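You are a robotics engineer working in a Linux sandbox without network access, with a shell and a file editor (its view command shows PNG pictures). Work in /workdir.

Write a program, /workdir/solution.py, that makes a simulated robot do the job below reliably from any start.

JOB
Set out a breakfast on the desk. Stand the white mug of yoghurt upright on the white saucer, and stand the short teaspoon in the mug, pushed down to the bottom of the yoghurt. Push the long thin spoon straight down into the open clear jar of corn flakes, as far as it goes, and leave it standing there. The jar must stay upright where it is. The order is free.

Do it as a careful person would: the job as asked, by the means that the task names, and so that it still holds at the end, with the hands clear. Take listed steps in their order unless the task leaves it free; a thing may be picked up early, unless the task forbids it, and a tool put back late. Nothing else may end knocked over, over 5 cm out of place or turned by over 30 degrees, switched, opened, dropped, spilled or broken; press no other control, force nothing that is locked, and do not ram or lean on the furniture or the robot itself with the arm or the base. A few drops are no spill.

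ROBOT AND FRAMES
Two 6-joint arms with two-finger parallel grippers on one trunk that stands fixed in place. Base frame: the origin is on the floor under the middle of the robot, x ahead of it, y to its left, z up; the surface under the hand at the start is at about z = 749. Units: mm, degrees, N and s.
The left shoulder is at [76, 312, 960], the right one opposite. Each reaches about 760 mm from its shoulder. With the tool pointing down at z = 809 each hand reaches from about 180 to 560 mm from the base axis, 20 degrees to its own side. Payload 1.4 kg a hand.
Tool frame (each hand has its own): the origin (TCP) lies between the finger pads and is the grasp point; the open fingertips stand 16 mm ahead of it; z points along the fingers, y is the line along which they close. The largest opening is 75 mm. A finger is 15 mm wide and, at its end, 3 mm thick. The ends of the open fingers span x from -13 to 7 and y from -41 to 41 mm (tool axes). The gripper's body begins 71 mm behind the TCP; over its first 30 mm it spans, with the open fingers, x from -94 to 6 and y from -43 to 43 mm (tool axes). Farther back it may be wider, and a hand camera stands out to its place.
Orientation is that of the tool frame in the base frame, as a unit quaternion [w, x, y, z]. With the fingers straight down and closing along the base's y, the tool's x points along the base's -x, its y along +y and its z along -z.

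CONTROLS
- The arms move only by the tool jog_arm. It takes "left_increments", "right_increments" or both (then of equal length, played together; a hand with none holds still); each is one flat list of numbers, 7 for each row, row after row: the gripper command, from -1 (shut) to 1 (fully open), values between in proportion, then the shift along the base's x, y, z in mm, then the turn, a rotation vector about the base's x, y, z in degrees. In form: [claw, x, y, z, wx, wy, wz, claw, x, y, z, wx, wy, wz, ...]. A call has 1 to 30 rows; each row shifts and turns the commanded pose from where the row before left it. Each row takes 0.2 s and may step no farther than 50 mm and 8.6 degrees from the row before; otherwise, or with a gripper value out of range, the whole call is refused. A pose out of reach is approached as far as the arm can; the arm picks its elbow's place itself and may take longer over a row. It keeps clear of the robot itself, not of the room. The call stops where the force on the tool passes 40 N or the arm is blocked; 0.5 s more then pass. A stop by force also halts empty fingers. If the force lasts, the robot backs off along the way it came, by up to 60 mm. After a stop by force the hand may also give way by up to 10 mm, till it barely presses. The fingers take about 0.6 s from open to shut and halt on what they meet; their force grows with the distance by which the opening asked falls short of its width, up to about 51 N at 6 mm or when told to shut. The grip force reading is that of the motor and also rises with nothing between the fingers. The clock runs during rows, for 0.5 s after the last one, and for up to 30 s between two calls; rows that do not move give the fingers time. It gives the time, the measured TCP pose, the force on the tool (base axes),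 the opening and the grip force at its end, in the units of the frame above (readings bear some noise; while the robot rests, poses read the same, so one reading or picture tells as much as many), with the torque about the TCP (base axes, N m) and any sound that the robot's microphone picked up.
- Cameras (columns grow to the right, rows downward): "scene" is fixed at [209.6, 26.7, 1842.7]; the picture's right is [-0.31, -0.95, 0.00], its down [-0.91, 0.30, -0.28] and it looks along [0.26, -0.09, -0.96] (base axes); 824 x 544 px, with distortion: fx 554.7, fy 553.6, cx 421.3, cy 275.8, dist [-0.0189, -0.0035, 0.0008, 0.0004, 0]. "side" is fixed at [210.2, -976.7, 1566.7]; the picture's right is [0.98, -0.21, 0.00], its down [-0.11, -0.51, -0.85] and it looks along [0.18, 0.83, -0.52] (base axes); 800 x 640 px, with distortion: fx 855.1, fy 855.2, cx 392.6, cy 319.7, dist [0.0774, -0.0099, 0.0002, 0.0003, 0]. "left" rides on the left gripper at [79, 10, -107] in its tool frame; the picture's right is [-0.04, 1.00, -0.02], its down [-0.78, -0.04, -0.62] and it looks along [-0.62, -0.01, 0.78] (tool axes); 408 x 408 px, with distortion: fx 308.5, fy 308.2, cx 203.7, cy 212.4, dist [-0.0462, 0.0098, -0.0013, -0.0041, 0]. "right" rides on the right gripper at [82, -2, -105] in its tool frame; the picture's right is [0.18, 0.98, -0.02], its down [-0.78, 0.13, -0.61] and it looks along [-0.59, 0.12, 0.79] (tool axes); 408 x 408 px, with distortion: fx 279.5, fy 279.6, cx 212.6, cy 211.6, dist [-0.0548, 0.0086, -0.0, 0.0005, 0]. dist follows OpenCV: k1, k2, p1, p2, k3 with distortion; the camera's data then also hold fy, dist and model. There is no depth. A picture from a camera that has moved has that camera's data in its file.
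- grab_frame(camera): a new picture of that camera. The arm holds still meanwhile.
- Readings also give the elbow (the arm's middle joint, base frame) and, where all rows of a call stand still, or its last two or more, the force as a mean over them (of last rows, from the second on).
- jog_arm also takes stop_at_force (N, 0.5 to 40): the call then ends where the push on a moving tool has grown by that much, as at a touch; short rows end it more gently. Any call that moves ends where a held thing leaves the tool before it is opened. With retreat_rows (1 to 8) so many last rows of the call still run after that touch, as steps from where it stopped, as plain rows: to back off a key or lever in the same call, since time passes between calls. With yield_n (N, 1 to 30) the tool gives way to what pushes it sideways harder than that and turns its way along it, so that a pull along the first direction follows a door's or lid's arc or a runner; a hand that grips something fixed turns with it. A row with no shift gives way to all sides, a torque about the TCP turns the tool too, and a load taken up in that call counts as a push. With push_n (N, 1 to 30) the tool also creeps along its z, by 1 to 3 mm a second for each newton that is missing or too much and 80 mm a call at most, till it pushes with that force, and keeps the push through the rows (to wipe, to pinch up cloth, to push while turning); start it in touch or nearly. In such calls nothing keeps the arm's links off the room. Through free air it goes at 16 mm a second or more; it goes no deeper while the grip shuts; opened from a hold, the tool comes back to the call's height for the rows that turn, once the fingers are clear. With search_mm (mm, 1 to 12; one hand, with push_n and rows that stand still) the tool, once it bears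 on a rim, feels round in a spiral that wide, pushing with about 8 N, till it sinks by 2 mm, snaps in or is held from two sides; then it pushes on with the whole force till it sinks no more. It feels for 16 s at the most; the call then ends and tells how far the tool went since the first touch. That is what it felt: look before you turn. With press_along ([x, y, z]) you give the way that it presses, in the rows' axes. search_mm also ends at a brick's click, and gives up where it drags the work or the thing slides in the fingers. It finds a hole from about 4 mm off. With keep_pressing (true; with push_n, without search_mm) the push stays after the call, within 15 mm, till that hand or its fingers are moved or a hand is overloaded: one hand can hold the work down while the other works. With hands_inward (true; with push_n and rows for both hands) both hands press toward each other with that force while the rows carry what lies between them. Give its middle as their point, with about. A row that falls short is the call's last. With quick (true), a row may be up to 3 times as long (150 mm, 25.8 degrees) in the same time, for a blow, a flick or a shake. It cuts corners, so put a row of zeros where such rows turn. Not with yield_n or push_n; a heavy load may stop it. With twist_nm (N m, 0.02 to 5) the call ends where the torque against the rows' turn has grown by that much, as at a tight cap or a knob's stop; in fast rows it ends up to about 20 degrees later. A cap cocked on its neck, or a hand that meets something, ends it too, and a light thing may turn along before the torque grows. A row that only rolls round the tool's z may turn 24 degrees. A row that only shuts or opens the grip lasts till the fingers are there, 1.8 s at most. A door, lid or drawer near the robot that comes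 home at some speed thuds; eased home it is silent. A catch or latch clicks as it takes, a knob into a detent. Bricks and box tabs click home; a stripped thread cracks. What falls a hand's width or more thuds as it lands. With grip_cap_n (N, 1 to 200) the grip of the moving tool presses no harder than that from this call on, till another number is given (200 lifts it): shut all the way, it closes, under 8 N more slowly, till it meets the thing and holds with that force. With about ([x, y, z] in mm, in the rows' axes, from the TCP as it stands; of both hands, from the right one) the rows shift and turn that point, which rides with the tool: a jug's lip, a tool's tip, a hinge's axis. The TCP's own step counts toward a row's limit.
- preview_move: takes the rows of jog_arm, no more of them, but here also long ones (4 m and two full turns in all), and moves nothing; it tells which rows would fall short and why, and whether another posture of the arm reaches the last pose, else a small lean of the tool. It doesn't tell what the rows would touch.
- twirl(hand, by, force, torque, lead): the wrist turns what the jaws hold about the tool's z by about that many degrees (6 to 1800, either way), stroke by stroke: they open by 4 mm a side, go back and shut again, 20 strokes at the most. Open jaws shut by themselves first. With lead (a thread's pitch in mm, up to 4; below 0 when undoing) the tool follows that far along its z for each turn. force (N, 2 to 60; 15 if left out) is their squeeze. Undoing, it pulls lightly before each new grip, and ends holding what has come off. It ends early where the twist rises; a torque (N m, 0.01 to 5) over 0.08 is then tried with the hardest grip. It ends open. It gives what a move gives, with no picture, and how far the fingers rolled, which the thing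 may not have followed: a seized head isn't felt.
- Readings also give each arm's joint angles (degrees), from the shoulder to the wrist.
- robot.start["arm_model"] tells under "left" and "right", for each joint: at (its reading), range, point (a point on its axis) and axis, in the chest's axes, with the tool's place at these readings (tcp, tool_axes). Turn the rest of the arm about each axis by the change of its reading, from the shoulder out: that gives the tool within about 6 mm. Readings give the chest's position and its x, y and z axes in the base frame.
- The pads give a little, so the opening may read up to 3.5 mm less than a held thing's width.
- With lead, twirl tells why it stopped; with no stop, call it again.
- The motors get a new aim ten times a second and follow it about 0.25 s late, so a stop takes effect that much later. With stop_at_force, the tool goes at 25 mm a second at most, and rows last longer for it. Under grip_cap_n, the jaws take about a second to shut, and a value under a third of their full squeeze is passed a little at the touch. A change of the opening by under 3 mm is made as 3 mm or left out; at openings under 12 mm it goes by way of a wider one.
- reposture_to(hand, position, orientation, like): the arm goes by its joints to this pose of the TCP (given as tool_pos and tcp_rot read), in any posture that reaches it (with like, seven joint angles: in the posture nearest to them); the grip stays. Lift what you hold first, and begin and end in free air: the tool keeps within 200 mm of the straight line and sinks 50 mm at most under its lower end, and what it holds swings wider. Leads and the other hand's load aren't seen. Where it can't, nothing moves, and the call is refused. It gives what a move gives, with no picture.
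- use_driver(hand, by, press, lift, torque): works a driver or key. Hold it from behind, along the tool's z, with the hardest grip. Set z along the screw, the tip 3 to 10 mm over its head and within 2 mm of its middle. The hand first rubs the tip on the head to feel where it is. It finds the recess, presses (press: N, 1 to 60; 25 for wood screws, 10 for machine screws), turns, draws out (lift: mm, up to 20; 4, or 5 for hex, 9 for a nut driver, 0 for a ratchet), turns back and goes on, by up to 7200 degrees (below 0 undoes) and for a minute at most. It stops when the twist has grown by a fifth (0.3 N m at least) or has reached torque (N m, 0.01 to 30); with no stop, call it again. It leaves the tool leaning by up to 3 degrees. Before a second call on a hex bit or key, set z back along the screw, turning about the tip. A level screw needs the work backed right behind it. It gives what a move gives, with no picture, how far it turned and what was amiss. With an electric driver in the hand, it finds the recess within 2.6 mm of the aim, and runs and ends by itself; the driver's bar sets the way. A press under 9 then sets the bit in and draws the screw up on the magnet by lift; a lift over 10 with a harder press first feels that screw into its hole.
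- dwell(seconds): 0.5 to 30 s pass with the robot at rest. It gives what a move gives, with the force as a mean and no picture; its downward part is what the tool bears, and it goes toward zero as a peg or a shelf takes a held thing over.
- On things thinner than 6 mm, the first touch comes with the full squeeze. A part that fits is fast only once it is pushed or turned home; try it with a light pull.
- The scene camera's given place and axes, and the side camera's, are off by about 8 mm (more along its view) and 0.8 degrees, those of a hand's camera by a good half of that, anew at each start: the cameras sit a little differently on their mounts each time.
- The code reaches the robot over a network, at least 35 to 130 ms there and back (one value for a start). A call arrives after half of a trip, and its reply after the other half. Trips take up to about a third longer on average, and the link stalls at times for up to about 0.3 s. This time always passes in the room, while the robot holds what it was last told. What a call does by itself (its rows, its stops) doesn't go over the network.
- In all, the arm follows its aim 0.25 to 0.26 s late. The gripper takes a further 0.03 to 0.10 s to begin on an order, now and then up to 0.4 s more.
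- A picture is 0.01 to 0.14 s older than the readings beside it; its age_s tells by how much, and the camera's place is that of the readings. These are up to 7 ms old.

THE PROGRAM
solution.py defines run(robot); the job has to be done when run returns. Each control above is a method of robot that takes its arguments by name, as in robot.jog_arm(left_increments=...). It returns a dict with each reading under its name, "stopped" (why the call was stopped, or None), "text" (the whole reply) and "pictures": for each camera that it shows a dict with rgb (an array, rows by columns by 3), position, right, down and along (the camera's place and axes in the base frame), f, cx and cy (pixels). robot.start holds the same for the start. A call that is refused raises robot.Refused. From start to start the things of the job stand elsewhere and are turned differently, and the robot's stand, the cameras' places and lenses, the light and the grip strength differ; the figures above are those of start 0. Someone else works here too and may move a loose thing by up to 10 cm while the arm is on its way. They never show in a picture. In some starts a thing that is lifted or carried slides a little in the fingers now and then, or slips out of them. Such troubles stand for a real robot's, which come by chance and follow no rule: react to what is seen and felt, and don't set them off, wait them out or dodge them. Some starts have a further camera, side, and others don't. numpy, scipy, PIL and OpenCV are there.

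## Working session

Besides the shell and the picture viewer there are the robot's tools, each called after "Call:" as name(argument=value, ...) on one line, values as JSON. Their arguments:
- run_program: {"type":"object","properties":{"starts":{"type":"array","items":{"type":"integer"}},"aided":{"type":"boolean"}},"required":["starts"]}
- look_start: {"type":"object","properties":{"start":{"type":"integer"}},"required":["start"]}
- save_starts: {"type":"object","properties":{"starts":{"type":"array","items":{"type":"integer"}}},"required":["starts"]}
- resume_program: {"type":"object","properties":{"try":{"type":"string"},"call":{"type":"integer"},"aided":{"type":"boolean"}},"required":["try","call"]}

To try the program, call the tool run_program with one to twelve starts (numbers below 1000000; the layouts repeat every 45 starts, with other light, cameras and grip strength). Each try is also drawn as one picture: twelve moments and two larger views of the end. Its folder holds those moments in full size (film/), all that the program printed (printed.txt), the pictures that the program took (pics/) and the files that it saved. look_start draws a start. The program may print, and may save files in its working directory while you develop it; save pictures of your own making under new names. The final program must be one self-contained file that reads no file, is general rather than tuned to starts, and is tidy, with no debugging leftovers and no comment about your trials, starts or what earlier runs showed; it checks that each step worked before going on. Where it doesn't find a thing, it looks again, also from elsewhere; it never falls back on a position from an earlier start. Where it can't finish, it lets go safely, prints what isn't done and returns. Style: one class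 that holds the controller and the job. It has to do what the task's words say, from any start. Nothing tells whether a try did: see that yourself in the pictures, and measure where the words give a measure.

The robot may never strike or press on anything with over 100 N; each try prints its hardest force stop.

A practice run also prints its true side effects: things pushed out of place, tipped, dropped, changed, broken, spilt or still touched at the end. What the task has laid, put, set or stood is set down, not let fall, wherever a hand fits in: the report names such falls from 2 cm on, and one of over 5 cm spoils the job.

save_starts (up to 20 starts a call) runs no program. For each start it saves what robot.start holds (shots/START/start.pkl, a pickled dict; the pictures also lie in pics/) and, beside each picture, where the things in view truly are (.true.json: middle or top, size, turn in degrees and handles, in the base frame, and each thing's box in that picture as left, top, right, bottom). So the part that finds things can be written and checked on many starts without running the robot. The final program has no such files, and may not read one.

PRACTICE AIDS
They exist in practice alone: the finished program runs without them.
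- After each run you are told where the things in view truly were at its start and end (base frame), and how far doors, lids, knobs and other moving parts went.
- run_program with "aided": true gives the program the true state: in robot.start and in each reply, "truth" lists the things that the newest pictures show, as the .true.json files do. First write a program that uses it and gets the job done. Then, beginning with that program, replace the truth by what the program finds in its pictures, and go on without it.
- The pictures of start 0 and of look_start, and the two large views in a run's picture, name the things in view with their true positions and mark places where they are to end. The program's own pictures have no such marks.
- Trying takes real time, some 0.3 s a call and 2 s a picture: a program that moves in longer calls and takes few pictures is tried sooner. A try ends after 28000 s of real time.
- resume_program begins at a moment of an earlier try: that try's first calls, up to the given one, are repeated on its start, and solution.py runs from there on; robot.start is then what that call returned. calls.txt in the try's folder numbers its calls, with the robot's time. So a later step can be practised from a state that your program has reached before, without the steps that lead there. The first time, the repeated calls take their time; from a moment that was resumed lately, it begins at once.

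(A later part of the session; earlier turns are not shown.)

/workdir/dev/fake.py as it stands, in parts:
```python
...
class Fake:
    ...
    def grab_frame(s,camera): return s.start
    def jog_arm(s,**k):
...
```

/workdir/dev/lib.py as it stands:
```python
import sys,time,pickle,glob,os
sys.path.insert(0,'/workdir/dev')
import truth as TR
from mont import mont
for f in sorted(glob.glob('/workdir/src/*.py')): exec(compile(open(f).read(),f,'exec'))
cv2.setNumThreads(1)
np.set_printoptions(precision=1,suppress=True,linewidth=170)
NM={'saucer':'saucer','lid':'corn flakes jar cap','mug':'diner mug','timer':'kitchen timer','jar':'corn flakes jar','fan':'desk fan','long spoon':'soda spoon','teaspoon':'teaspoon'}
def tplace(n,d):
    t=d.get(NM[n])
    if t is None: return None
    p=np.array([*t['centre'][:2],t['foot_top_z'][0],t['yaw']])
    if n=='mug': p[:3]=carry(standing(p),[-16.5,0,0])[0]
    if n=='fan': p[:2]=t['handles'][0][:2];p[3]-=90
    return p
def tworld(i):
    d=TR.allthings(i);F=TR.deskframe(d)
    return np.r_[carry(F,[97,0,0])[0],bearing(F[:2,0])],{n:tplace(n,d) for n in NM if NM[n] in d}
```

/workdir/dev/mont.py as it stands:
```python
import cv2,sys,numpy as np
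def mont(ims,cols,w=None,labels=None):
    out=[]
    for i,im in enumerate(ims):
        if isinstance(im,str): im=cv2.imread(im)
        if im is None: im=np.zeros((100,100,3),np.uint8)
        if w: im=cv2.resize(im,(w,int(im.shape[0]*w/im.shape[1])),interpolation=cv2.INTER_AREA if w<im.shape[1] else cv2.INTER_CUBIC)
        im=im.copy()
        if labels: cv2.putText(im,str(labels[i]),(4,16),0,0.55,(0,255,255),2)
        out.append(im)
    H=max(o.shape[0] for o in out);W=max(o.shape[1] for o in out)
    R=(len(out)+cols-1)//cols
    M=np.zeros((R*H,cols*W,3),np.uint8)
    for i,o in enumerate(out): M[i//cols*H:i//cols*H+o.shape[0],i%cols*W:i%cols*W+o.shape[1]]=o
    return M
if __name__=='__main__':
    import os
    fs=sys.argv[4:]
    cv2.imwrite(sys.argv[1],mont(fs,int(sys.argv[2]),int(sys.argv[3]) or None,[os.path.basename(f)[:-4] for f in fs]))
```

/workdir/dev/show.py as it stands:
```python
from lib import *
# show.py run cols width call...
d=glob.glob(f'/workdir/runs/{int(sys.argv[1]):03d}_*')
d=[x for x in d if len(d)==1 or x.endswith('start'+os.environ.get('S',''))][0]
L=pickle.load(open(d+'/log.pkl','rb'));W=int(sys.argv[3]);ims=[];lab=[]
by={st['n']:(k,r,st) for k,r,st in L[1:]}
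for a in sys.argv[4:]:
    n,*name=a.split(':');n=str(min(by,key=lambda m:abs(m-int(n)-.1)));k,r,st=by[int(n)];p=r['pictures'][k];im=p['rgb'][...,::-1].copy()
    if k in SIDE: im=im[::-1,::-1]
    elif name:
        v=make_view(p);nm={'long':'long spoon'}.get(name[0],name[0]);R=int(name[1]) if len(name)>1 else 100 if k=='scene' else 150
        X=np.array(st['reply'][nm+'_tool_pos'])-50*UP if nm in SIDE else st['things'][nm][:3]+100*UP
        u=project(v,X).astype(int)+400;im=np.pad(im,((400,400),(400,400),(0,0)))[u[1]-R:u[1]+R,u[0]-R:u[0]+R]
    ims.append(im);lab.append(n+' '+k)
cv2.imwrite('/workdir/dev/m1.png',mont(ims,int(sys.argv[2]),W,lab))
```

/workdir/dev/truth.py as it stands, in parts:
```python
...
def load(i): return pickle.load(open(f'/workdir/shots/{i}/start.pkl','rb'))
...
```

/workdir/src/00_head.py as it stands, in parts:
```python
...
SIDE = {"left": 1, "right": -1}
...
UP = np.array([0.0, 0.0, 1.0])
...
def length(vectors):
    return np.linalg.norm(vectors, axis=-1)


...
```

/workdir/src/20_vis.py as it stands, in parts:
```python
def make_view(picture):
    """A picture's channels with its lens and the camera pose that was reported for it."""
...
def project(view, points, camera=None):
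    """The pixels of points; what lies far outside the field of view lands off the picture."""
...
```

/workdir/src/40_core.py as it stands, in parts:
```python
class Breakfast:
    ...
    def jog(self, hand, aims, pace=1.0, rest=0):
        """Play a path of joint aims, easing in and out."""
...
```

```bash
cd /workdir && grep -v "   step" runs/012_start42/log.txt | grep -v survey | cut -c1-170
```

```text
[3 10s] plan long spoon right True 23.76 [ 0.2 -0.  -1. ] [-84.   0.  18.]
[23 60s] plan long spoon right True 25.28 [ 0.2 -0.  -1. ] [-84.   0.  18.]
[28 76s] confirm mug 57 0.89
[28 76s] confirm jar 48 0.95
[28 76s] confirm saucer 72 0.97
[29 76s] close look long spoon [1.2 0.3 0.  0.3] 0.92 0.42
[35 83s] down -1.04
[36 85s] shut 11.0 52.1
[38 88s] TROUBLE stopped in row 4 (right hand): the held thing left the tool; the commanded pose is now the measured one
[44 99s] plan long spoon right True 23.5 [-0. -0. -1.] [-81.8  -4.4  16. ]
[48 114s] confirm mug 56 0.9
[48 114s] confirm jar 48 0.94
[48 114s] confirm saucer 72 0.97
[49 114s] close look long spoon [2.6 1.8 0.  2.2] 0.67 0.42
[55 121s] down 3.74
[56 123s] shut 0.0 40.1
[60 128s] TROUBLE the fingers have no proper hold of the long spoon
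[62 134s] plan long spoon right True 28.5 [ 0. -0. -1.] [-81.   0.  16.]
[65 149s] confirm mug 56 0.9
[65 149s] confirm jar 48 0.95
[65 149s] confirm saucer 72 0.97
[66 149s] close look long spoon [-0.4  1.5  0.   1.2] 0.78 0.4
[72 156s] down 0.33
[73 158s] shut 10.9 52.3
[75 160s] TROUBLE stopped in row 3 (right hand): the held thing left the tool; the commanded pose is now the measured one
[81 172s] plan long spoon right True 28.5 [ 0. -0. -1.] [-81.   0.  16.]
[84 186s] confirm mug 57 0.89
[84 186s] confirm jar 48 0.95
[84 186s] confirm saucer 72 0.97
[85 186s] close look long spoon [0.9 2.1 0.  1.7] 0.75 0.37
[92 194s] down 0.0
[93 196s] shut 10.9 51.9
[96 199s] TROUBLE stopped in row 3 (right hand): the held thing left the tool; the commanded pose is now the measured one
[101 210s] plan long spoon right True 28.5 [ 0. -0. -1.] [-81.   0.  16.]
[105 225s] confirm mug 56 0.9
[105 225s] confirm jar 48 0.95
[105 225s] confirm saucer 72 0.97
[106 225s] close look long spoon [ 4.2  7.9  0.  -6.6] 0.22 0.23
[112 232s] down -0.33
[113 234s] shut 0.0 38.8
[117 239s] TROUBLE the fingers have no proper hold of the long spoon
[119 245s] plan long spoon right True 30.0 [ 0.2 -0.  -1. ] [-84.   0.  18.]
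[122 259s] confirm mug 56 0.9
[122 259s] confirm jar 49 0.94
[122 259s] confirm saucer 72 0.97
[123 259s] close look long spoon [ 0.4  0.9  0.  -0.1] 0.94 0.42
[130 267s] down -1.36
[131 269s] shut 10.9 51.7
[135 273s]   truth right [412.0, -89.0, 786.0] -20.0 2 [780.0, 791.0] model [413.9 -87.6 791.1] [ 94.3 -33.3   0.3]
[142 286s]   truth scene [590.0, 20.0, 1027.0] 31.0 94 [919.0, 1135.0] model [ 586.1   17.5 1032.7] [  -0.4   -0.4 -100. ]
[142 286s] confirm jar 30 0.94
[143 286s]   truth right [590.0, 20.0, 1027.0] 31.0 94 [919.0, 1135.0] model [ 586.1   17.5 1032.7] [  -0.4   -0.4 -100. ]
[162 309s] bottom -4.22
[163 309s]   truth right [592.0, 21.0, 861.0] 31.0 95 [753.0, 969.0] model [587.5  21.3 863.6] [   1.9    1.1 -100. ]
[177 331s] plan mug right True 20.0 [ 0.3  0.7 -0.6] [-32.7   9.5  89.6]
[181 347s] confirm mug 5 0.85
[181 347s] confirm jar 48 0.95
[181 347s] confirm saucer 18 0.95
[182 347s] close look mug [18.1  0.9  0.   0. ] 0.3 0.48
[185 351s] down 1.54
[186 353s] shut 5.8 51.5
[193 360s]   truth right [736.0, -194.0, 826.0] -47.0 3 [776.0, 876.0] model [ 737.5 -190.3  835.2] [ 67.1 -74.2   0.3]
[204 380s]   truth scene [541.0, -217.0, 828.0] -46.0 8 [774.0, 881.0] model [ 538.1 -218.   833.8] [ 64.4 -76.5  -0.2]
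[204 380s] confirm saucer 42 0.93
[205 380s]   truth right [541.0, -217.0, 828.0] -46.0 8 [774.0, 881.0] model [ 538.1 -218.   833.8] [ 64.4 -76.5  -0.2]
[210 386s] bottom 4.2
[211 386s]   truth right [548.0, -217.0, 812.0] -47.0 10 [756.0, 867.0] model [ 545.3 -218.   816.2] [ 64.2 -76.6   1.5]
[218 398s] plan teaspoon right True 30.0 [ 0.2 -0.  -1. ] [-51.5   0.   18. ]
[221 411s] confirm mug 7 0.79
[221 411s] confirm jar 48 0.95
[221 411s] confirm saucer 71 0.91
[222 411s] close look teaspoon [0.6 1.  0.  0.1] 0.96 0.6
[228 418s] down -1.71
[229 420s] shut 10.9 52.2
[233 425s]   truth right [355.0, -180.0, 786.0] -39.0 1 [782.0, 790.0] model [ 357.2 -179.5  789.8] [ 77.6 -63.1   0. ]
[236 433s]   truth scene [526.0, -208.0, 958.0] 20.0 92 [883.0, 1034.0] model [ 526.5 -206.3  961.7] [   0.4    0.3 -100. ]
[236 433s] confirm mug 7 0.67
[237 433s]   truth right [526.0, -208.0, 958.0] 20.0 92 [883.0, 1034.0] model [ 526.5 -206.3  961.7] [   0.4    0.3 -100. ]
[250 450s] bottom -5.23
[251 450s]   truth right [528.0, -207.0, 840.0] 14.0 93 [765.0, 916.0] model [ 529.5 -205.4  842.1] [   1.9    0.5 -100. ]
```

View /workdir/runs/012_start2/film.png

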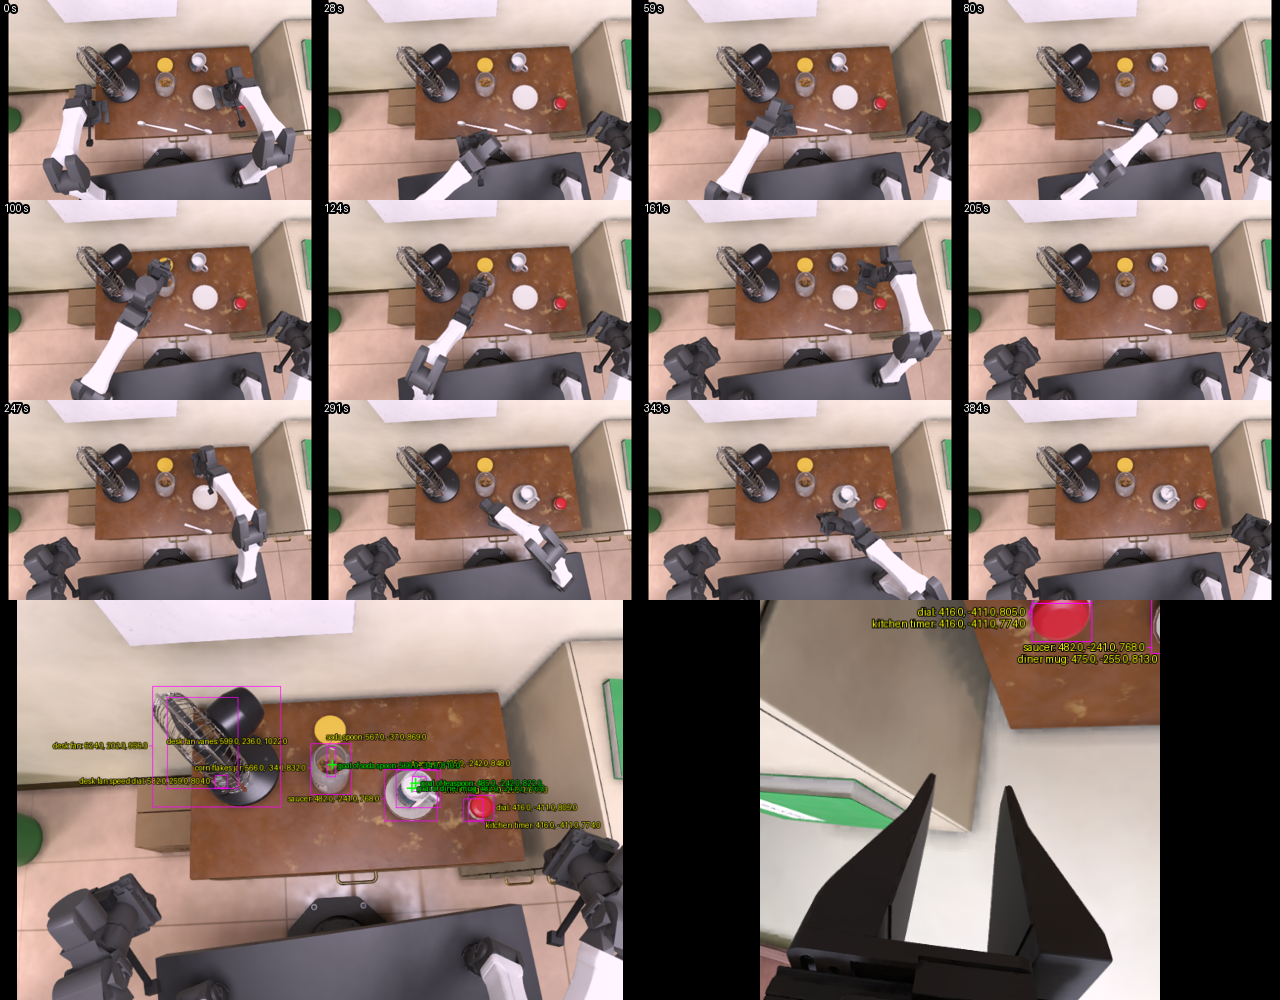

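```bash
cd /workdir && export OMP_NUM_THREADS=1 OPENBLAS_NUM_THREADS=1; awk -F'[][ ]' '($2>=33&&$2<=56)||($2>=70&&$2<=75)||($2>=91&&$2<=101)||($2>=157&&$2<=177)' runs/012_start42/log.txt | grep -v confirm | cut -c1-200; rm -f dev/m1.png; cd dev; S=42 python3 show.py 12 4 300 29 49 66 85 106 123 163 177:jar:60 && ls -la m1.png
```

```text
[33 81s]    step [-0.9 -2.6  3.5] [-0.6  0.2 -0. ] z 17.4 [-3.3, -3.8, 4.3] 32.2
[34 82s]    step [-0.7 -2.3  5.7] [-0.6  0.2 -0. ] z 17.1 [-4.8, -6.0, 9.2] 32.0
[35 83s]    step [-0.9 -2.7  5.9] [-1.  -0.4 -0.3] z 17.0 [-5.2, -6.4, 12.5] 31.9
[35 83s] down -1.04
[36 85s] shut 11.0 52.1
[38 88s] TROUBLE stopped in row 4 (right hand): the held thing left the tool; the commanded pose is now the measured one
[39 89s]    step [-1.9 -3.2 -6.3] [-0.7  0.4 -0. ] z 49.4 [0.7, -0.5, -2.2] 0.0
[40 90s]    step [-0.2  0.5  0.1] [-0.1  0.  -0. ] z 67.5 [0.6, 2.9, -2.5] 0.0
[41 91s]    step [-0.6  0.  -0.5] [-0.1  0.  -0. ] z 77.2 [1.3, 2.5, -3.0] 0.0
[44 99s] survey 5.5s z 752.5 fan[-2.1  4.1] saucer[3.3 2. ] lid@[715.8   1.4 752.5   0. ] mug[2.8 4. ] timer[3.8 0.9] jar[0.4 3.4] long spoon[-0.7  1.8] teaspoon[0.9 1.4]
[44 99s] plan long spoon right True 23.5 [-0. -0. -1.] [-81.8  -4.4  16. ]
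[47 114s]    step [-0.8 -1.5 -1. ] [-0.5 -0.2  0. ] z 55.0 [-1.7, -3.0, 0.1] 32.0
[49 114s] close look long spoon [2.6 1.8 0.  2.2] 0.67 0.42
[50 116s]    step [3.1 4.8 3.3] [ 0.5 -0.7  0. ] z 40.4 [-1.3, -0.7, 1.5] 32.0
[51 117s]    step [0.4 0.7 0.4] [ 0.1 -0.1  0.4] z 28.6 [0.0, 0.1, 2.2] 32.0
[52 118s]    step [-0.6 -2.2 -2.6] [-0.2  0.1  0.3] z 23.4 [-2.6, -5.8, 2.0] 32.0
[53 119s]    step [-1.6 -1.5  3.8] [-0.3  0.2  0. ] z 21.2 [-2.7, -5.3, 2.5] 31.9
[54 120s]    step [0.9 0.7 5. ] [-0.1 -0.1 -0.2] z 20.3 [-0.1, 0.0, 5.3] 31.8
[55 121s]    step [0.9 1.3 5.5] [-0.1 -0.2 -0.2] z 19.7 [-1.3, -1.9, 9.5] 31.8
[55 121s] down 3.74
[56 123s] shut 0.0 40.1
[70 154s]    step [0.6 1.6 0.5] [ 0.2 -0.2  0.2] z 18.2 [2.9, 3.5, 0.0] 32.0
[71 155s]    step [0.6 0.2 4.7] [ 0.1 -0.2 -0.2] z 16.9 [-2.4, -2.5, 3.4] 32.0
[72 156s]    step [0.9 0.1 5.4] [ 0.  -0.3 -0.2] z 16.3 [-2.5, -2.6, 7.2] 32.0
[72 156s] down 0.33
[73 158s] shut 10.9 52.3
[75 160s] TROUBLE stopped in row 3 (right hand): the held thing left the tool; the commanded pose is now the measured one
[91 193s]    step [ 0.4 -0.4  5.9] [-0.  -0.1  0.1] z 16.6 [-1.9, -2.4, 6.7] 32.0
[92 194s]    step [ 0.1 -0.1  5.4] [-0.1 -0.2  0.1] z 16.0 [-3.0, -3.4, 9.6] 32.2
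[92 194s] down 0.0
[93 196s] shut 10.9 51.9
[95 198s]    step [-1.8 -1.7 -0.4] [-0.3  0.4  0.1] z 35.3 [1.7, 2.5, -2.2] 10.9
[96 199s] TROUBLE stopped in row 3 (right hand): the held thing left the tool; the commanded pose is now the measured one
[97 201s]    step [-2.5 -3.1 -6.5] [-0.7  0.6  0.1] z 62.0 [0.0, 1.2, -1.8] 0.0
[98 202s]    step [ 0.3  0.5 -0.3] [0.1 0.1 0. ] z 79.8 [2.4, 2.4, -2.0] 0.0
[99 203s]    step [-0.2 -0.5  0.6] [ 0. -0.  0.] z 91.2 [0.2, -0.2, -2.9] 0.0
[101 210s] survey 4.8s z 752.5 fan[-2.1  4.2] saucer[3.2 2. ] lid@[715.9   1.3 752.5   0. ] mug[2.8 4. ] timer[3.8 0.9] jar[0.6 3.2] long spoon[-0.2  2.4] teaspoon[0.9 1.3]
[101 210s] plan long spoon right True 28.5 [ 0. -0. -1.] [-81.   0.  16.]
[157 304s]    step [0.8 0.1 3.1] [ 0.4 -0.6 -0.1] z 200.3 [-2.3, -1.6, 1.4] 10.9
[158 305s]    step [0.9 0.1 2.8] [ 0.3 -0.5 -0.1] z 197.1 [0.0, -0.9, 1.8] 10.9
[159 306s]    step [0.5 0.6 5. ] [ 0.1 -0.6  0.3] z 196.1 [-3.1, -0.4, 3.9] 10.9
[160 307s]    step [1.4 0.3 4.4] [ 0.3 -0.8  0.3] z 194.5 [-3.7, -1.2, 3.7] 10.9
[161 308s]    step [1.1 0.8 6. ] [ 0.4 -0.8  0.2] z 194.5 [-1.0, -1.2, 4.0] 10.9
[162 309s]    step [0.4 2.2 6.3] [ 0.6 -1.1  0.1] z 194.8 [0.7, -1.7, 2.9] 10.9
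[162 309s] bottom -4.22
[163 309s]   truth right [592.0, 21.0, 861.0] 31.0 95 [753.0, 969.0] model [587.5  21.3 863.6] [   1.9    1.1 -100. ]
[166 314s]    step [-2.6 -0.3 -6.6] [-0.6  0.9  0.1] z 208.8 [-4.1, -2.2, -1.0] 31.9
[167 315s]    step [ 0.1 -0.8  0. ] [-0.1  0.2 -0.1] z 226.8 [0.2, 0.0, -2.2] 31.9
[168 316s]    step [-0.5  0.3 -0.4] [ 0. -0. -0.] z 244.5 [-0.5, -0.2, -3.0] 31.9
[169 318s]    step [ 0.1 -0.4 -0.6] [ 0.  -0.  -0.1] z 261.9 [-0.5, -1.1, -3.4] 31.9
[170 319s]    step [0.4 0.  0.8] [ 0.1 -0.1 -0.1] z 280.7 [-0.7, 0.5, -3.1] 31.9
[171 321s]    step [ 0.2  0.1 -0.6] [ 0.1 -0.1 -0.1] z 298.1 [0.5, 0.5, -2.2] 31.9
[172 322s]    step [ 0.9 -0.2  0.4] [ 0.1 -0.1 -0.1] z 316.5 [1.0, 0.8, -2.1] 31.9
[173 324s]    step [-0.6  0.4  1.1] [ 0.1 -0.3  0.3] z 335.6 [-0.5, -1.0, -2.6] 31.9
[174 325s]    step [-1.   0.  -1.3] [-0.2  0.2  0.2] z 352.3 [-0.9, -0.3, -2.9] 31.9
[175 326s]    step [ 0.6 -1.   0.9] [-0.1  0.2 -0.2] z 366.3 [-4.7, -2.9, -5.1] 31.9
[177 331s] survey 4.8s z 752.5 fan[-2.3  4.5] saucer[3.2 2. ] lid@[715.8   1.4 752.5   0. ] mug[2.8 4. ] timer[3.8 0.9] jar[0.  3.3] teaspoon[0.9 1.2]
[177 331s] plan mug right True 20.0 [ 0.3  0.7 -0.6] [-32.7   9.5  89.6]
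-rw-r--r-- 1 agent agent 829167 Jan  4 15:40 m1.png
```

View /workdir/dev/m1.png

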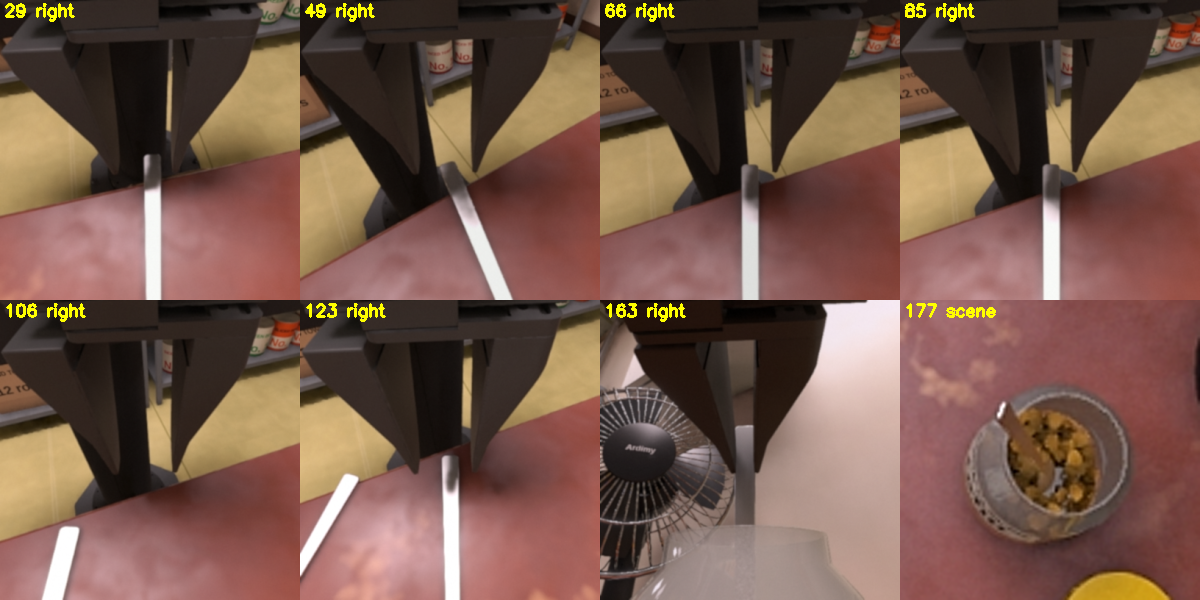

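```bash
cd /workdir/dev && export OMP_NUM_THREADS=1 OPENBLAS_NUM_THREADS=1; cat > j1.py <<'EOF'
from lib import *
for d in sorted(glob.glob(f'/workdir/runs/{sys.argv[1]}_*')):
    L=pickle.load(open(d+'/log.pkl','rb'))
    print(d[14:],[(t['name'],t['tilt'],t['foot_top_z']) for t in L[-1][1]['truth'] if t['name'] in('soda spoon','teaspoon','diner mug','saucer')])
    J=pickle.load(open(d+'/jog.pkl','rb'))
    for h in SIDE:
        Q=[];A=[];M=[]
        for n,hh,a,rows,r,held in J:
            if hh!=h: continue
            q=np.delete(np.array(r[h+'_joint angles'],float),2);q[4]-=90;q[[0,4,5]]*=-SIDE[h];Q.append(q);A.append(a);M.append(held=='mug')
        Q,A,M=map(np.array,(Q,A,M));D=np.diff(Q,axis=0);E=(A-Q)[1:]
        if len(Q)<20: continue
        up=np.array([np.median(E[(D[:,j]>.5)&~M[1:],j]) for j in range(6)]);dn=np.array([np.median(E[(D[:,j]<-.5)&~M[1:],j]) for j in range(6)])
        with np.printoptions(precision=2): print(h,'bias',(up+dn)/2,'half band',(up-dn)/2)
EOF
python3 j1.py 012; grep -v "   step" ../runs/012_start2/log.txt | grep -E "truth|shut|bottom|down|TROU|close" | cut -c1-150 | tail -18; rm -f m1.png; python3 - <<'EOF'
from lib import *
ims=[];lab=[]
for s,ns in ((2,None),(42,None)):
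    L=pickle.load(open(f'/workdir/runs/012_start{s}/log.pkl','rb'))
    sc=[(k,r,st) for k,r,st in L[1:] if k=='scene' and 'mug' in st['done']]
    for k,r,st in (sc[0],sc[-2],sc[-1]):
        p=r['pictures'][k];v=make_view(p);u=project(v,st['things']['saucer'][:3]+50*UP,st['cam']).astype(int)
        ims.append(p['rgb'][u[1]-55:u[1]+55,u[0]-55:u[0]+55,::-1]);lab.append(f'{s} {st["n"]}')
cv2.imwrite('m1.png',mont(ims,3,380,lab))
EOF
```

```text
012_start2 [('diner mug', 0, [766.0, 860.0]), ('saucer', 0, [757.0, 778.0]), ('teaspoon', 90, [773.0, 924.0]), ('soda spoon', 90, [761.0, 977.0])]
left bias [-0.04  0.06 -0.27  0.14 -0.05 -0.1 ] half band [0.23 0.7  0.57 0.47 0.41 0.24]
right bias [ 0.07  0.08 -0.25  0.17  0.19  0.07] half band [ 0.09  0.61  0.46  0.36 -0.01  0.17]
012_start42 [('diner mug', 0, [758.0, 852.0]), ('saucer', 0, [749.0, 770.0]), ('teaspoon', 90, [765.0, 916.0]), ('soda spoon', 110, [753.0, 958.0])]
right bias [ 0.03 -0.04 -0.17  0.02 -0.01 -0.01] half band [0.24 0.63 0.35 0.33 0.29 0.31]
[112 227s] shut 7.6 59.2
[119 235s]   truth right [666.0, -241.0, 844.0] -138.0 1 [797.0, 892.0] model [ 673.9 -232.1  842.7] [-78.8 -61.5  -1.5]
[132 258s]   truth scene [472.0, -258.0, 840.0] -127.0 0 [793.0, 888.0] model [ 481.7 -250.7  835.1] [-64.3 -76.5   0.3]
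[133 258s]   truth right [472.0, -258.0, 840.0] -127.0 0 [793.0, 888.0] model [ 481.7 -250.7  835.1] [-64.3 -76.5   0.3]
[140 266s] bottom -3.8
[141 266s]   truth right [477.0, -255.0, 813.0] -127.0 1 [766.0, 861.0] model [ 485.4 -248.2  806.7] [-64.6 -76.3  -1.4]
[153 291s] close look teaspoon [-1.2  1.6  0.  -0.4] 0.9 0.65
[159 297s] down 1.38
[160 299s] shut 10.9 59.0
[162 302s] TROUBLE stopped in row 3 (right hand): the held thing left the tool; the commanded pose is now the measured one
[172 324s] close look teaspoon [-1.6  0.6  0.  -0.4] 0.93 0.65
[178 331s] down 1.49
[179 333s] shut 10.9 58.6
[183 336s]   truth right [320.0, -177.0, 790.0] -114.0 0 [787.0, 793.0] model [ 326.9 -174.3  787.6] [-40.8 -91.3   0.3]
[186 348s]   truth scene [480.0, -242.0, 961.0] 75.0 90 [886.0, 1037.0] model [ 488.3 -237.   958.5] [   0.2    0.2 -100. ]
[187 348s]   truth right [480.0, -242.0, 961.0] 75.0 90 [886.0, 1037.0] model [ 488.3 -237.   958.5] [   0.2    0.2 -100. ]
[199 365s] bottom -0.88
[200 365s]   truth right [487.0, -242.0, 849.0] 6.0 91 [773.0, 924.0] model [ 492.5 -237.1  845.4] [   2.1    0.2 -100. ]
```

View /workdir/dev/m1.png

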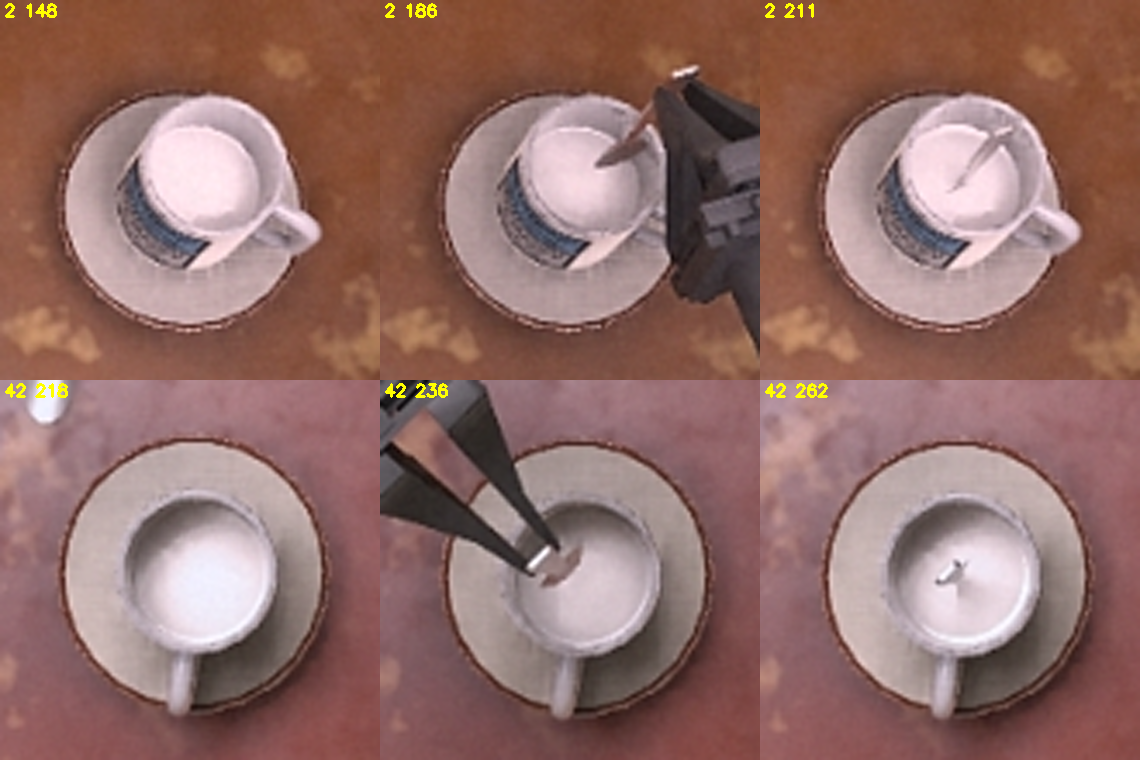

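```bash
cd /workdir && python3 -c "
import json
j=json.load(open('shots/42/pics/000_scene.true.json'))
print({k:v for k,v in j.items() if k!='things'})
for t in j['things']:
    if 'soda' in t['name'] or 'goal' in t['name'] or 'jar' in t['name']: print(t)
"; ls start0 start0/pics
```

```text
{'time_s': 0.0}
{'name': 'soda spoon', 'centre': [386.0, -20.0, 751.0], 'size': [216.0, 23.0, 5.0], 'yaw': -11.0, 'tilt': 0, 'foot_top_z': [749.0, 754.0], 'box': [419, 203, 473, 304]}
{'name': 'corn flakes jar', 'centre': [587.0, 16.0, 824.0], 'size': [100.0, 100.0, 150.0], 'yaw': -12.0, 'tilt': 0, 'foot_top_z': [749.0, 899.0], 'box': [498, 289, 567, 354]}
start0:
pics

start0/pics:
000_left.json
000_left.png
000_right.json
000_right.png
000_scene.json
000_scene.png
000_side.json
000_side.png
```

```bash
cd /workdir/dev && export OMP_NUM_THREADS=1 OPENBLAS_NUM_THREADS=1; rm -f m1.png; python3 - <<'EOF'
from lib import *
ims=[];lab=[]
for d in ('012_start2','012_start42','010_start13'):
    L=pickle.load(open(f'/workdir/runs/{d}/log.pkl','rb'))
    sc=[(k,r,st) for k,r,st in L[1:] if k=='scene']
    for k,r,st in (sc[1],[x for x in sc if 'long spoon' in x[2]['done']][0]):
        p=r['pictures'][k];v=make_view(p);u=project(v,st['things']['jar'][:3]+100*UP,st['cam']).astype(int)
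        ims.append(p['rgb'][u[1]-45:u[1]+45,u[0]-45:u[0]+45,::-1]);lab.append(f'{d[9:]} {st["n"]}')
    best=[]
    for k,r,st in L[1:]:
        if k in SIDE and 'jar' in st['things']:
            p=r['pictures'][k];v=make_view(p);u=project(v,st['things']['jar'][:3]+75*UP);best.append((length(u-204),st['n'],p['rgb'][::-1,::-1,::-1]))
    b=min(best,key=lambda x:x[0]);ims.append(b[2]);lab.append(str(b[1]))
cv2.imwrite('m1.png',mont(ims,3,330,lab))
EOF
```

```text
(no output)
```

View /workdir/dev/m1.png

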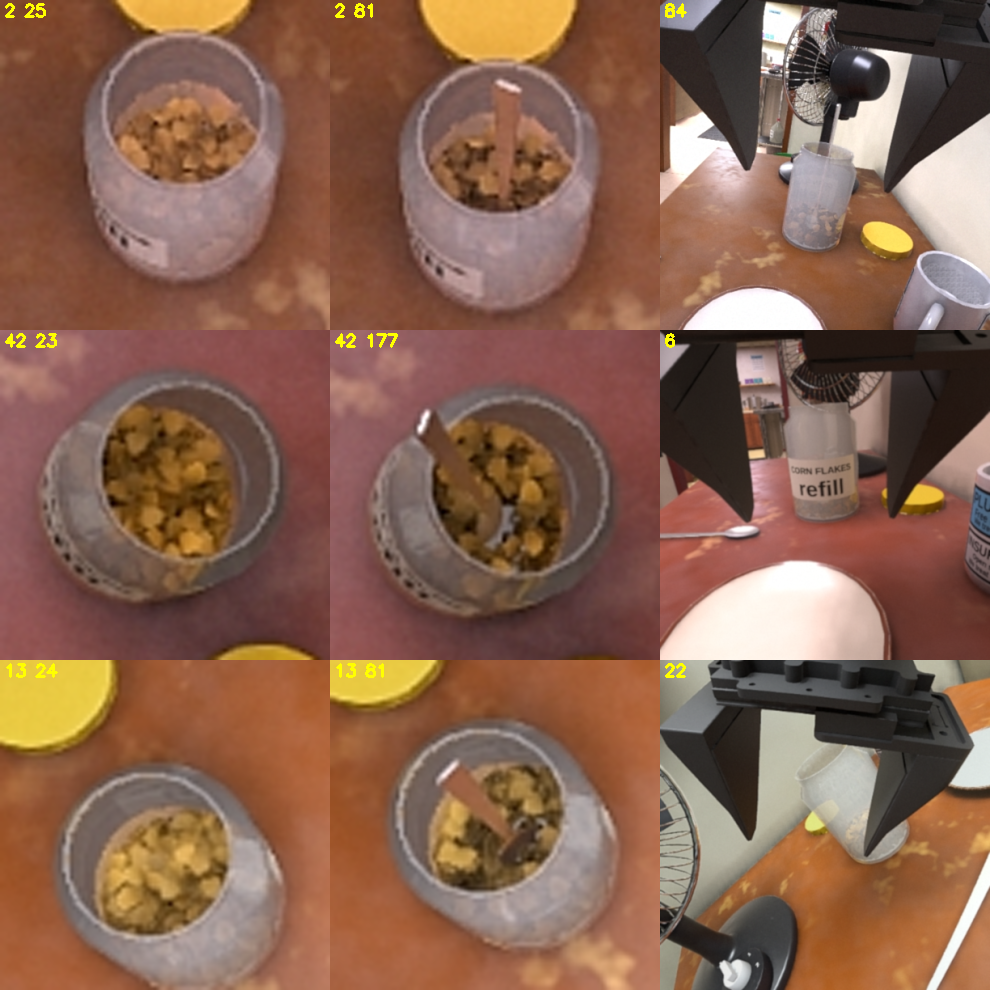

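```bash
cd /workdir && grep -E "bottom|truth" runs/012_start2/log.txt | head -5 | cut -c1-150;  grep -E "bottom|truth" runs/010_start13/log.txt | head -7 | tail -3| cut -c1-150; grep -E "bottom|truth" runs/010_start2/log.txt | head -7 | tail -3| cut -c1-150; cat > solution.py <<'EOF'
import numpy as np
from scipy.spatial.transform import Rotation as R
def run(robot):
    def st(r,tag):
        g=robot.grab_frame(camera='left')
        t=[t for t in g['truth'] if t['name']=='soda spoon']
        t=t[0] if t else {}
        print(tag,r['left_width'],t.get('centre'),t.get('tilt'),t.get('foot_top_z'))
    q=robot.start['left_tcp_rot'];M=R.from_quat([*q[1:],q[0]]).as_matrix()
    f=M[:,2]*[1,1,0];f/=np.linalg.norm(f);ax=np.cross([0,0,1],-f)
    for k in range(6):
        r=robot.jog_arm(left_increments=[-1,*(-f*1.66),*(ax*.5)]*4);st(r,'held')
        r=robot.jog_arm(left_increments=[-.2,0,0,0,0,0,0]*25);st(r,'free')
        r=robot.jog_arm(left_increments=[-1,0,0,0,0,0,0]*5)
        if r['left_width']<2: break
EOF
```

```text
[41 94s]   truth left [362.0, 36.0, 793.0] 70.0 1 [789.0, 797.0] model [359.5  36.9 790.1] [33.7 94.1 -0.2]
[47 104s]   truth scene [563.0, -35.0, 1036.0] -46.0 91 [928.0, 1144.0] model [ 563.8  -33.1 1033.4] [  -0.4    0.2 -100. ]
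[48 104s]   truth left [563.0, -35.0, 1036.0] -46.0 91 [928.0, 1144.0] model [ 563.8  -33.1 1033.4] [  -0.4    0.2 -100. ]
[66 126s] bottom -4.19
[67 126s]   truth left [567.0, -37.0, 869.0] -38.0 91 [761.0, 977.0] model [565.8 -36.8 864.5] [   1.6   -1.3 -100. ]
[50 100s]   truth scene [600.0, -5.0, 1024.0] -76.0 90 [916.0, 1133.0] model [ 596.7    1.7 1025.8]
[69 122s] bottom -1.71
[70 122s]   truth right [604.0, -1.0, 856.0] -2.0 91 [748.0, 964.0] model [599.1   5.2 855.4]
[51 107s]   truth scene [568.0, -34.0, 1035.0] -32.0 93 [927.0, 1143.0] model [ 564.9  -32.4 1034.3]
[70 130s] bottom -1.31
[71 130s]   truth left [571.0, -39.0, 869.0] -32.0 94 [761.0, 977.0] model [566.9 -36.9 865.8]
```

Call:
resume_program(try="012_start2", call=68, aided=true)

```text
start 2: the program ran to its end; ended at 185 s after 30 calls; force stops 0; side effects: soda spoon is still touched; picture: runs/013_start2/film.png
truly, at the start (base frame, mm): diner mug middle [659.0, -238.0, 804.0], turned -142.0 degrees; saucer middle [482.0, -241.0, 768.0], turned 0.0 degrees; teaspoon middle [321.0, -176.0, 759.0], turned -116.0 degrees; soda spoon middle [361.0, 38.0, 759.0], turned 70.0 degrees; corn flakes jar middle [566.0, -34.0, 832.0], turned -168.0 degrees; dial middle [416.0, -411.0, 805.0], turned to 0.0 degrees (shut 0.0, open 355.0); kitchen timer middle [416.0, -411.0, 774.0], turned -64.0 degrees; desk fan speed dial middle [582.0, 259.0, 804.0], turned to 0.0 degrees (shut 0.0, open 120.0); desk fan middle [624.0, 202.0, 956.0], turned -144.0 degrees; desk fan vanes middle [599.0, 236.0, 1022.0], turned to 0.0 degrees (shut 0.0, open 180.0); desk drawer middle [449.0, -85.0, 649.0], slid to 0.0 (shut 0.0, open 300.0); corn flakes jar cap middle [697.0, -53.0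, 765.0], turned -158.0 degrees
truly, at the end (base frame, mm): diner mug middle [659.0, -238.0, 804.0], turned -142.0 degrees; saucer middle [482.0, -241.0, 768.0], turned 0.0 degrees; teaspoon middle [321.0, -176.0, 759.0], turned -116.0 degrees; soda spoon middle [548.0, -23.0, 866.0], turned -32.0 degrees; corn flakes jar middle [567.0, -33.0, 832.0], turned -167.0 degrees; desk fan middle [624.0, 202.0, 956.0], turned -144.0 degrees; corn flakes jar cap middle [697.0, -53.0, 765.0], turned -158.0 degrees; desk fan vanes middle [599.0, 236.0, 1022.0], turned to 0.0 degrees (shut 0.0, open 180.0); dial middle [416.0, -411.0, 805.0], turned to 0.0 degrees (shut 0.0, open 355.0); desk fan speed dial middle [582.0, 259.0, 804.0], turned to 0.0 degrees (shut 0.0, open 120.0); desk drawer middle [449.0, -85.0, 649.0], slid to 0.0 (shut 0.0, open 300.0); kitchen timer middle [416.0, -411.0, 774.0], turned -64.0 degrees
truly, parts that move: dial turns from 0 (shut) to 355 (open) degrees: 0 at the start, 0 to 0 on the way, 0 at the end; desk fan speed dial turns from 0 (shut) to 120 (open) degrees: 0 at the start, 0 to 0 on the way, 0 at the end; desk fan vanes turns from 0 (shut) to 180 (open) degrees: 0 at the start, 0 to 0 on the way, 0 at the end; desk drawer slides from 0 (shut) to 300 (open) mm: 0 at the start, 0 to 0 on the way, 0 at the end; first aid cabinet door turns from 0 (shut) to 105 (open) degrees: 0 at the start, 0 to 0 on the way, 0 at the end
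held 10.9 [564.0, -35.0, 869.0] 92 [761.0, 977.0]
free 29.8 [561.0, -34.0, 869.0] 93 [761.0, 977.0]
held 10.9 [557.0, -30.0, 869.0] 95 [761.0, 977.0]
free 29.8 [546.0, -24.0, 867.0] 104 [761.0, 972.0]
held 9.4 [545.0, -23.0, 867.0] 105 [762.0, 972.0]
free 30.4 [547.0, -24.0, 866.0] 104 [761.0, 972.0]
held 9.8 [543.0, -21.0, 868.0] 106 [763.0, 972.0]
free 29.7 [547.0, -23.0, 866.0] 104 [761.0, 972.0]
held 10.5 [545.0, -21.0, 868.0] 106 [763.0, 972.0]
free 29.5 [548.0, -23.0, 866.0] 104 [761.0, 972.0]
held 11.2 [545.0, -22.0, 870.0] 106 [765.0, 974.0]
free 30.1 [548.0, -23.0, 866.0] 105 [761.0, 972.0]
```

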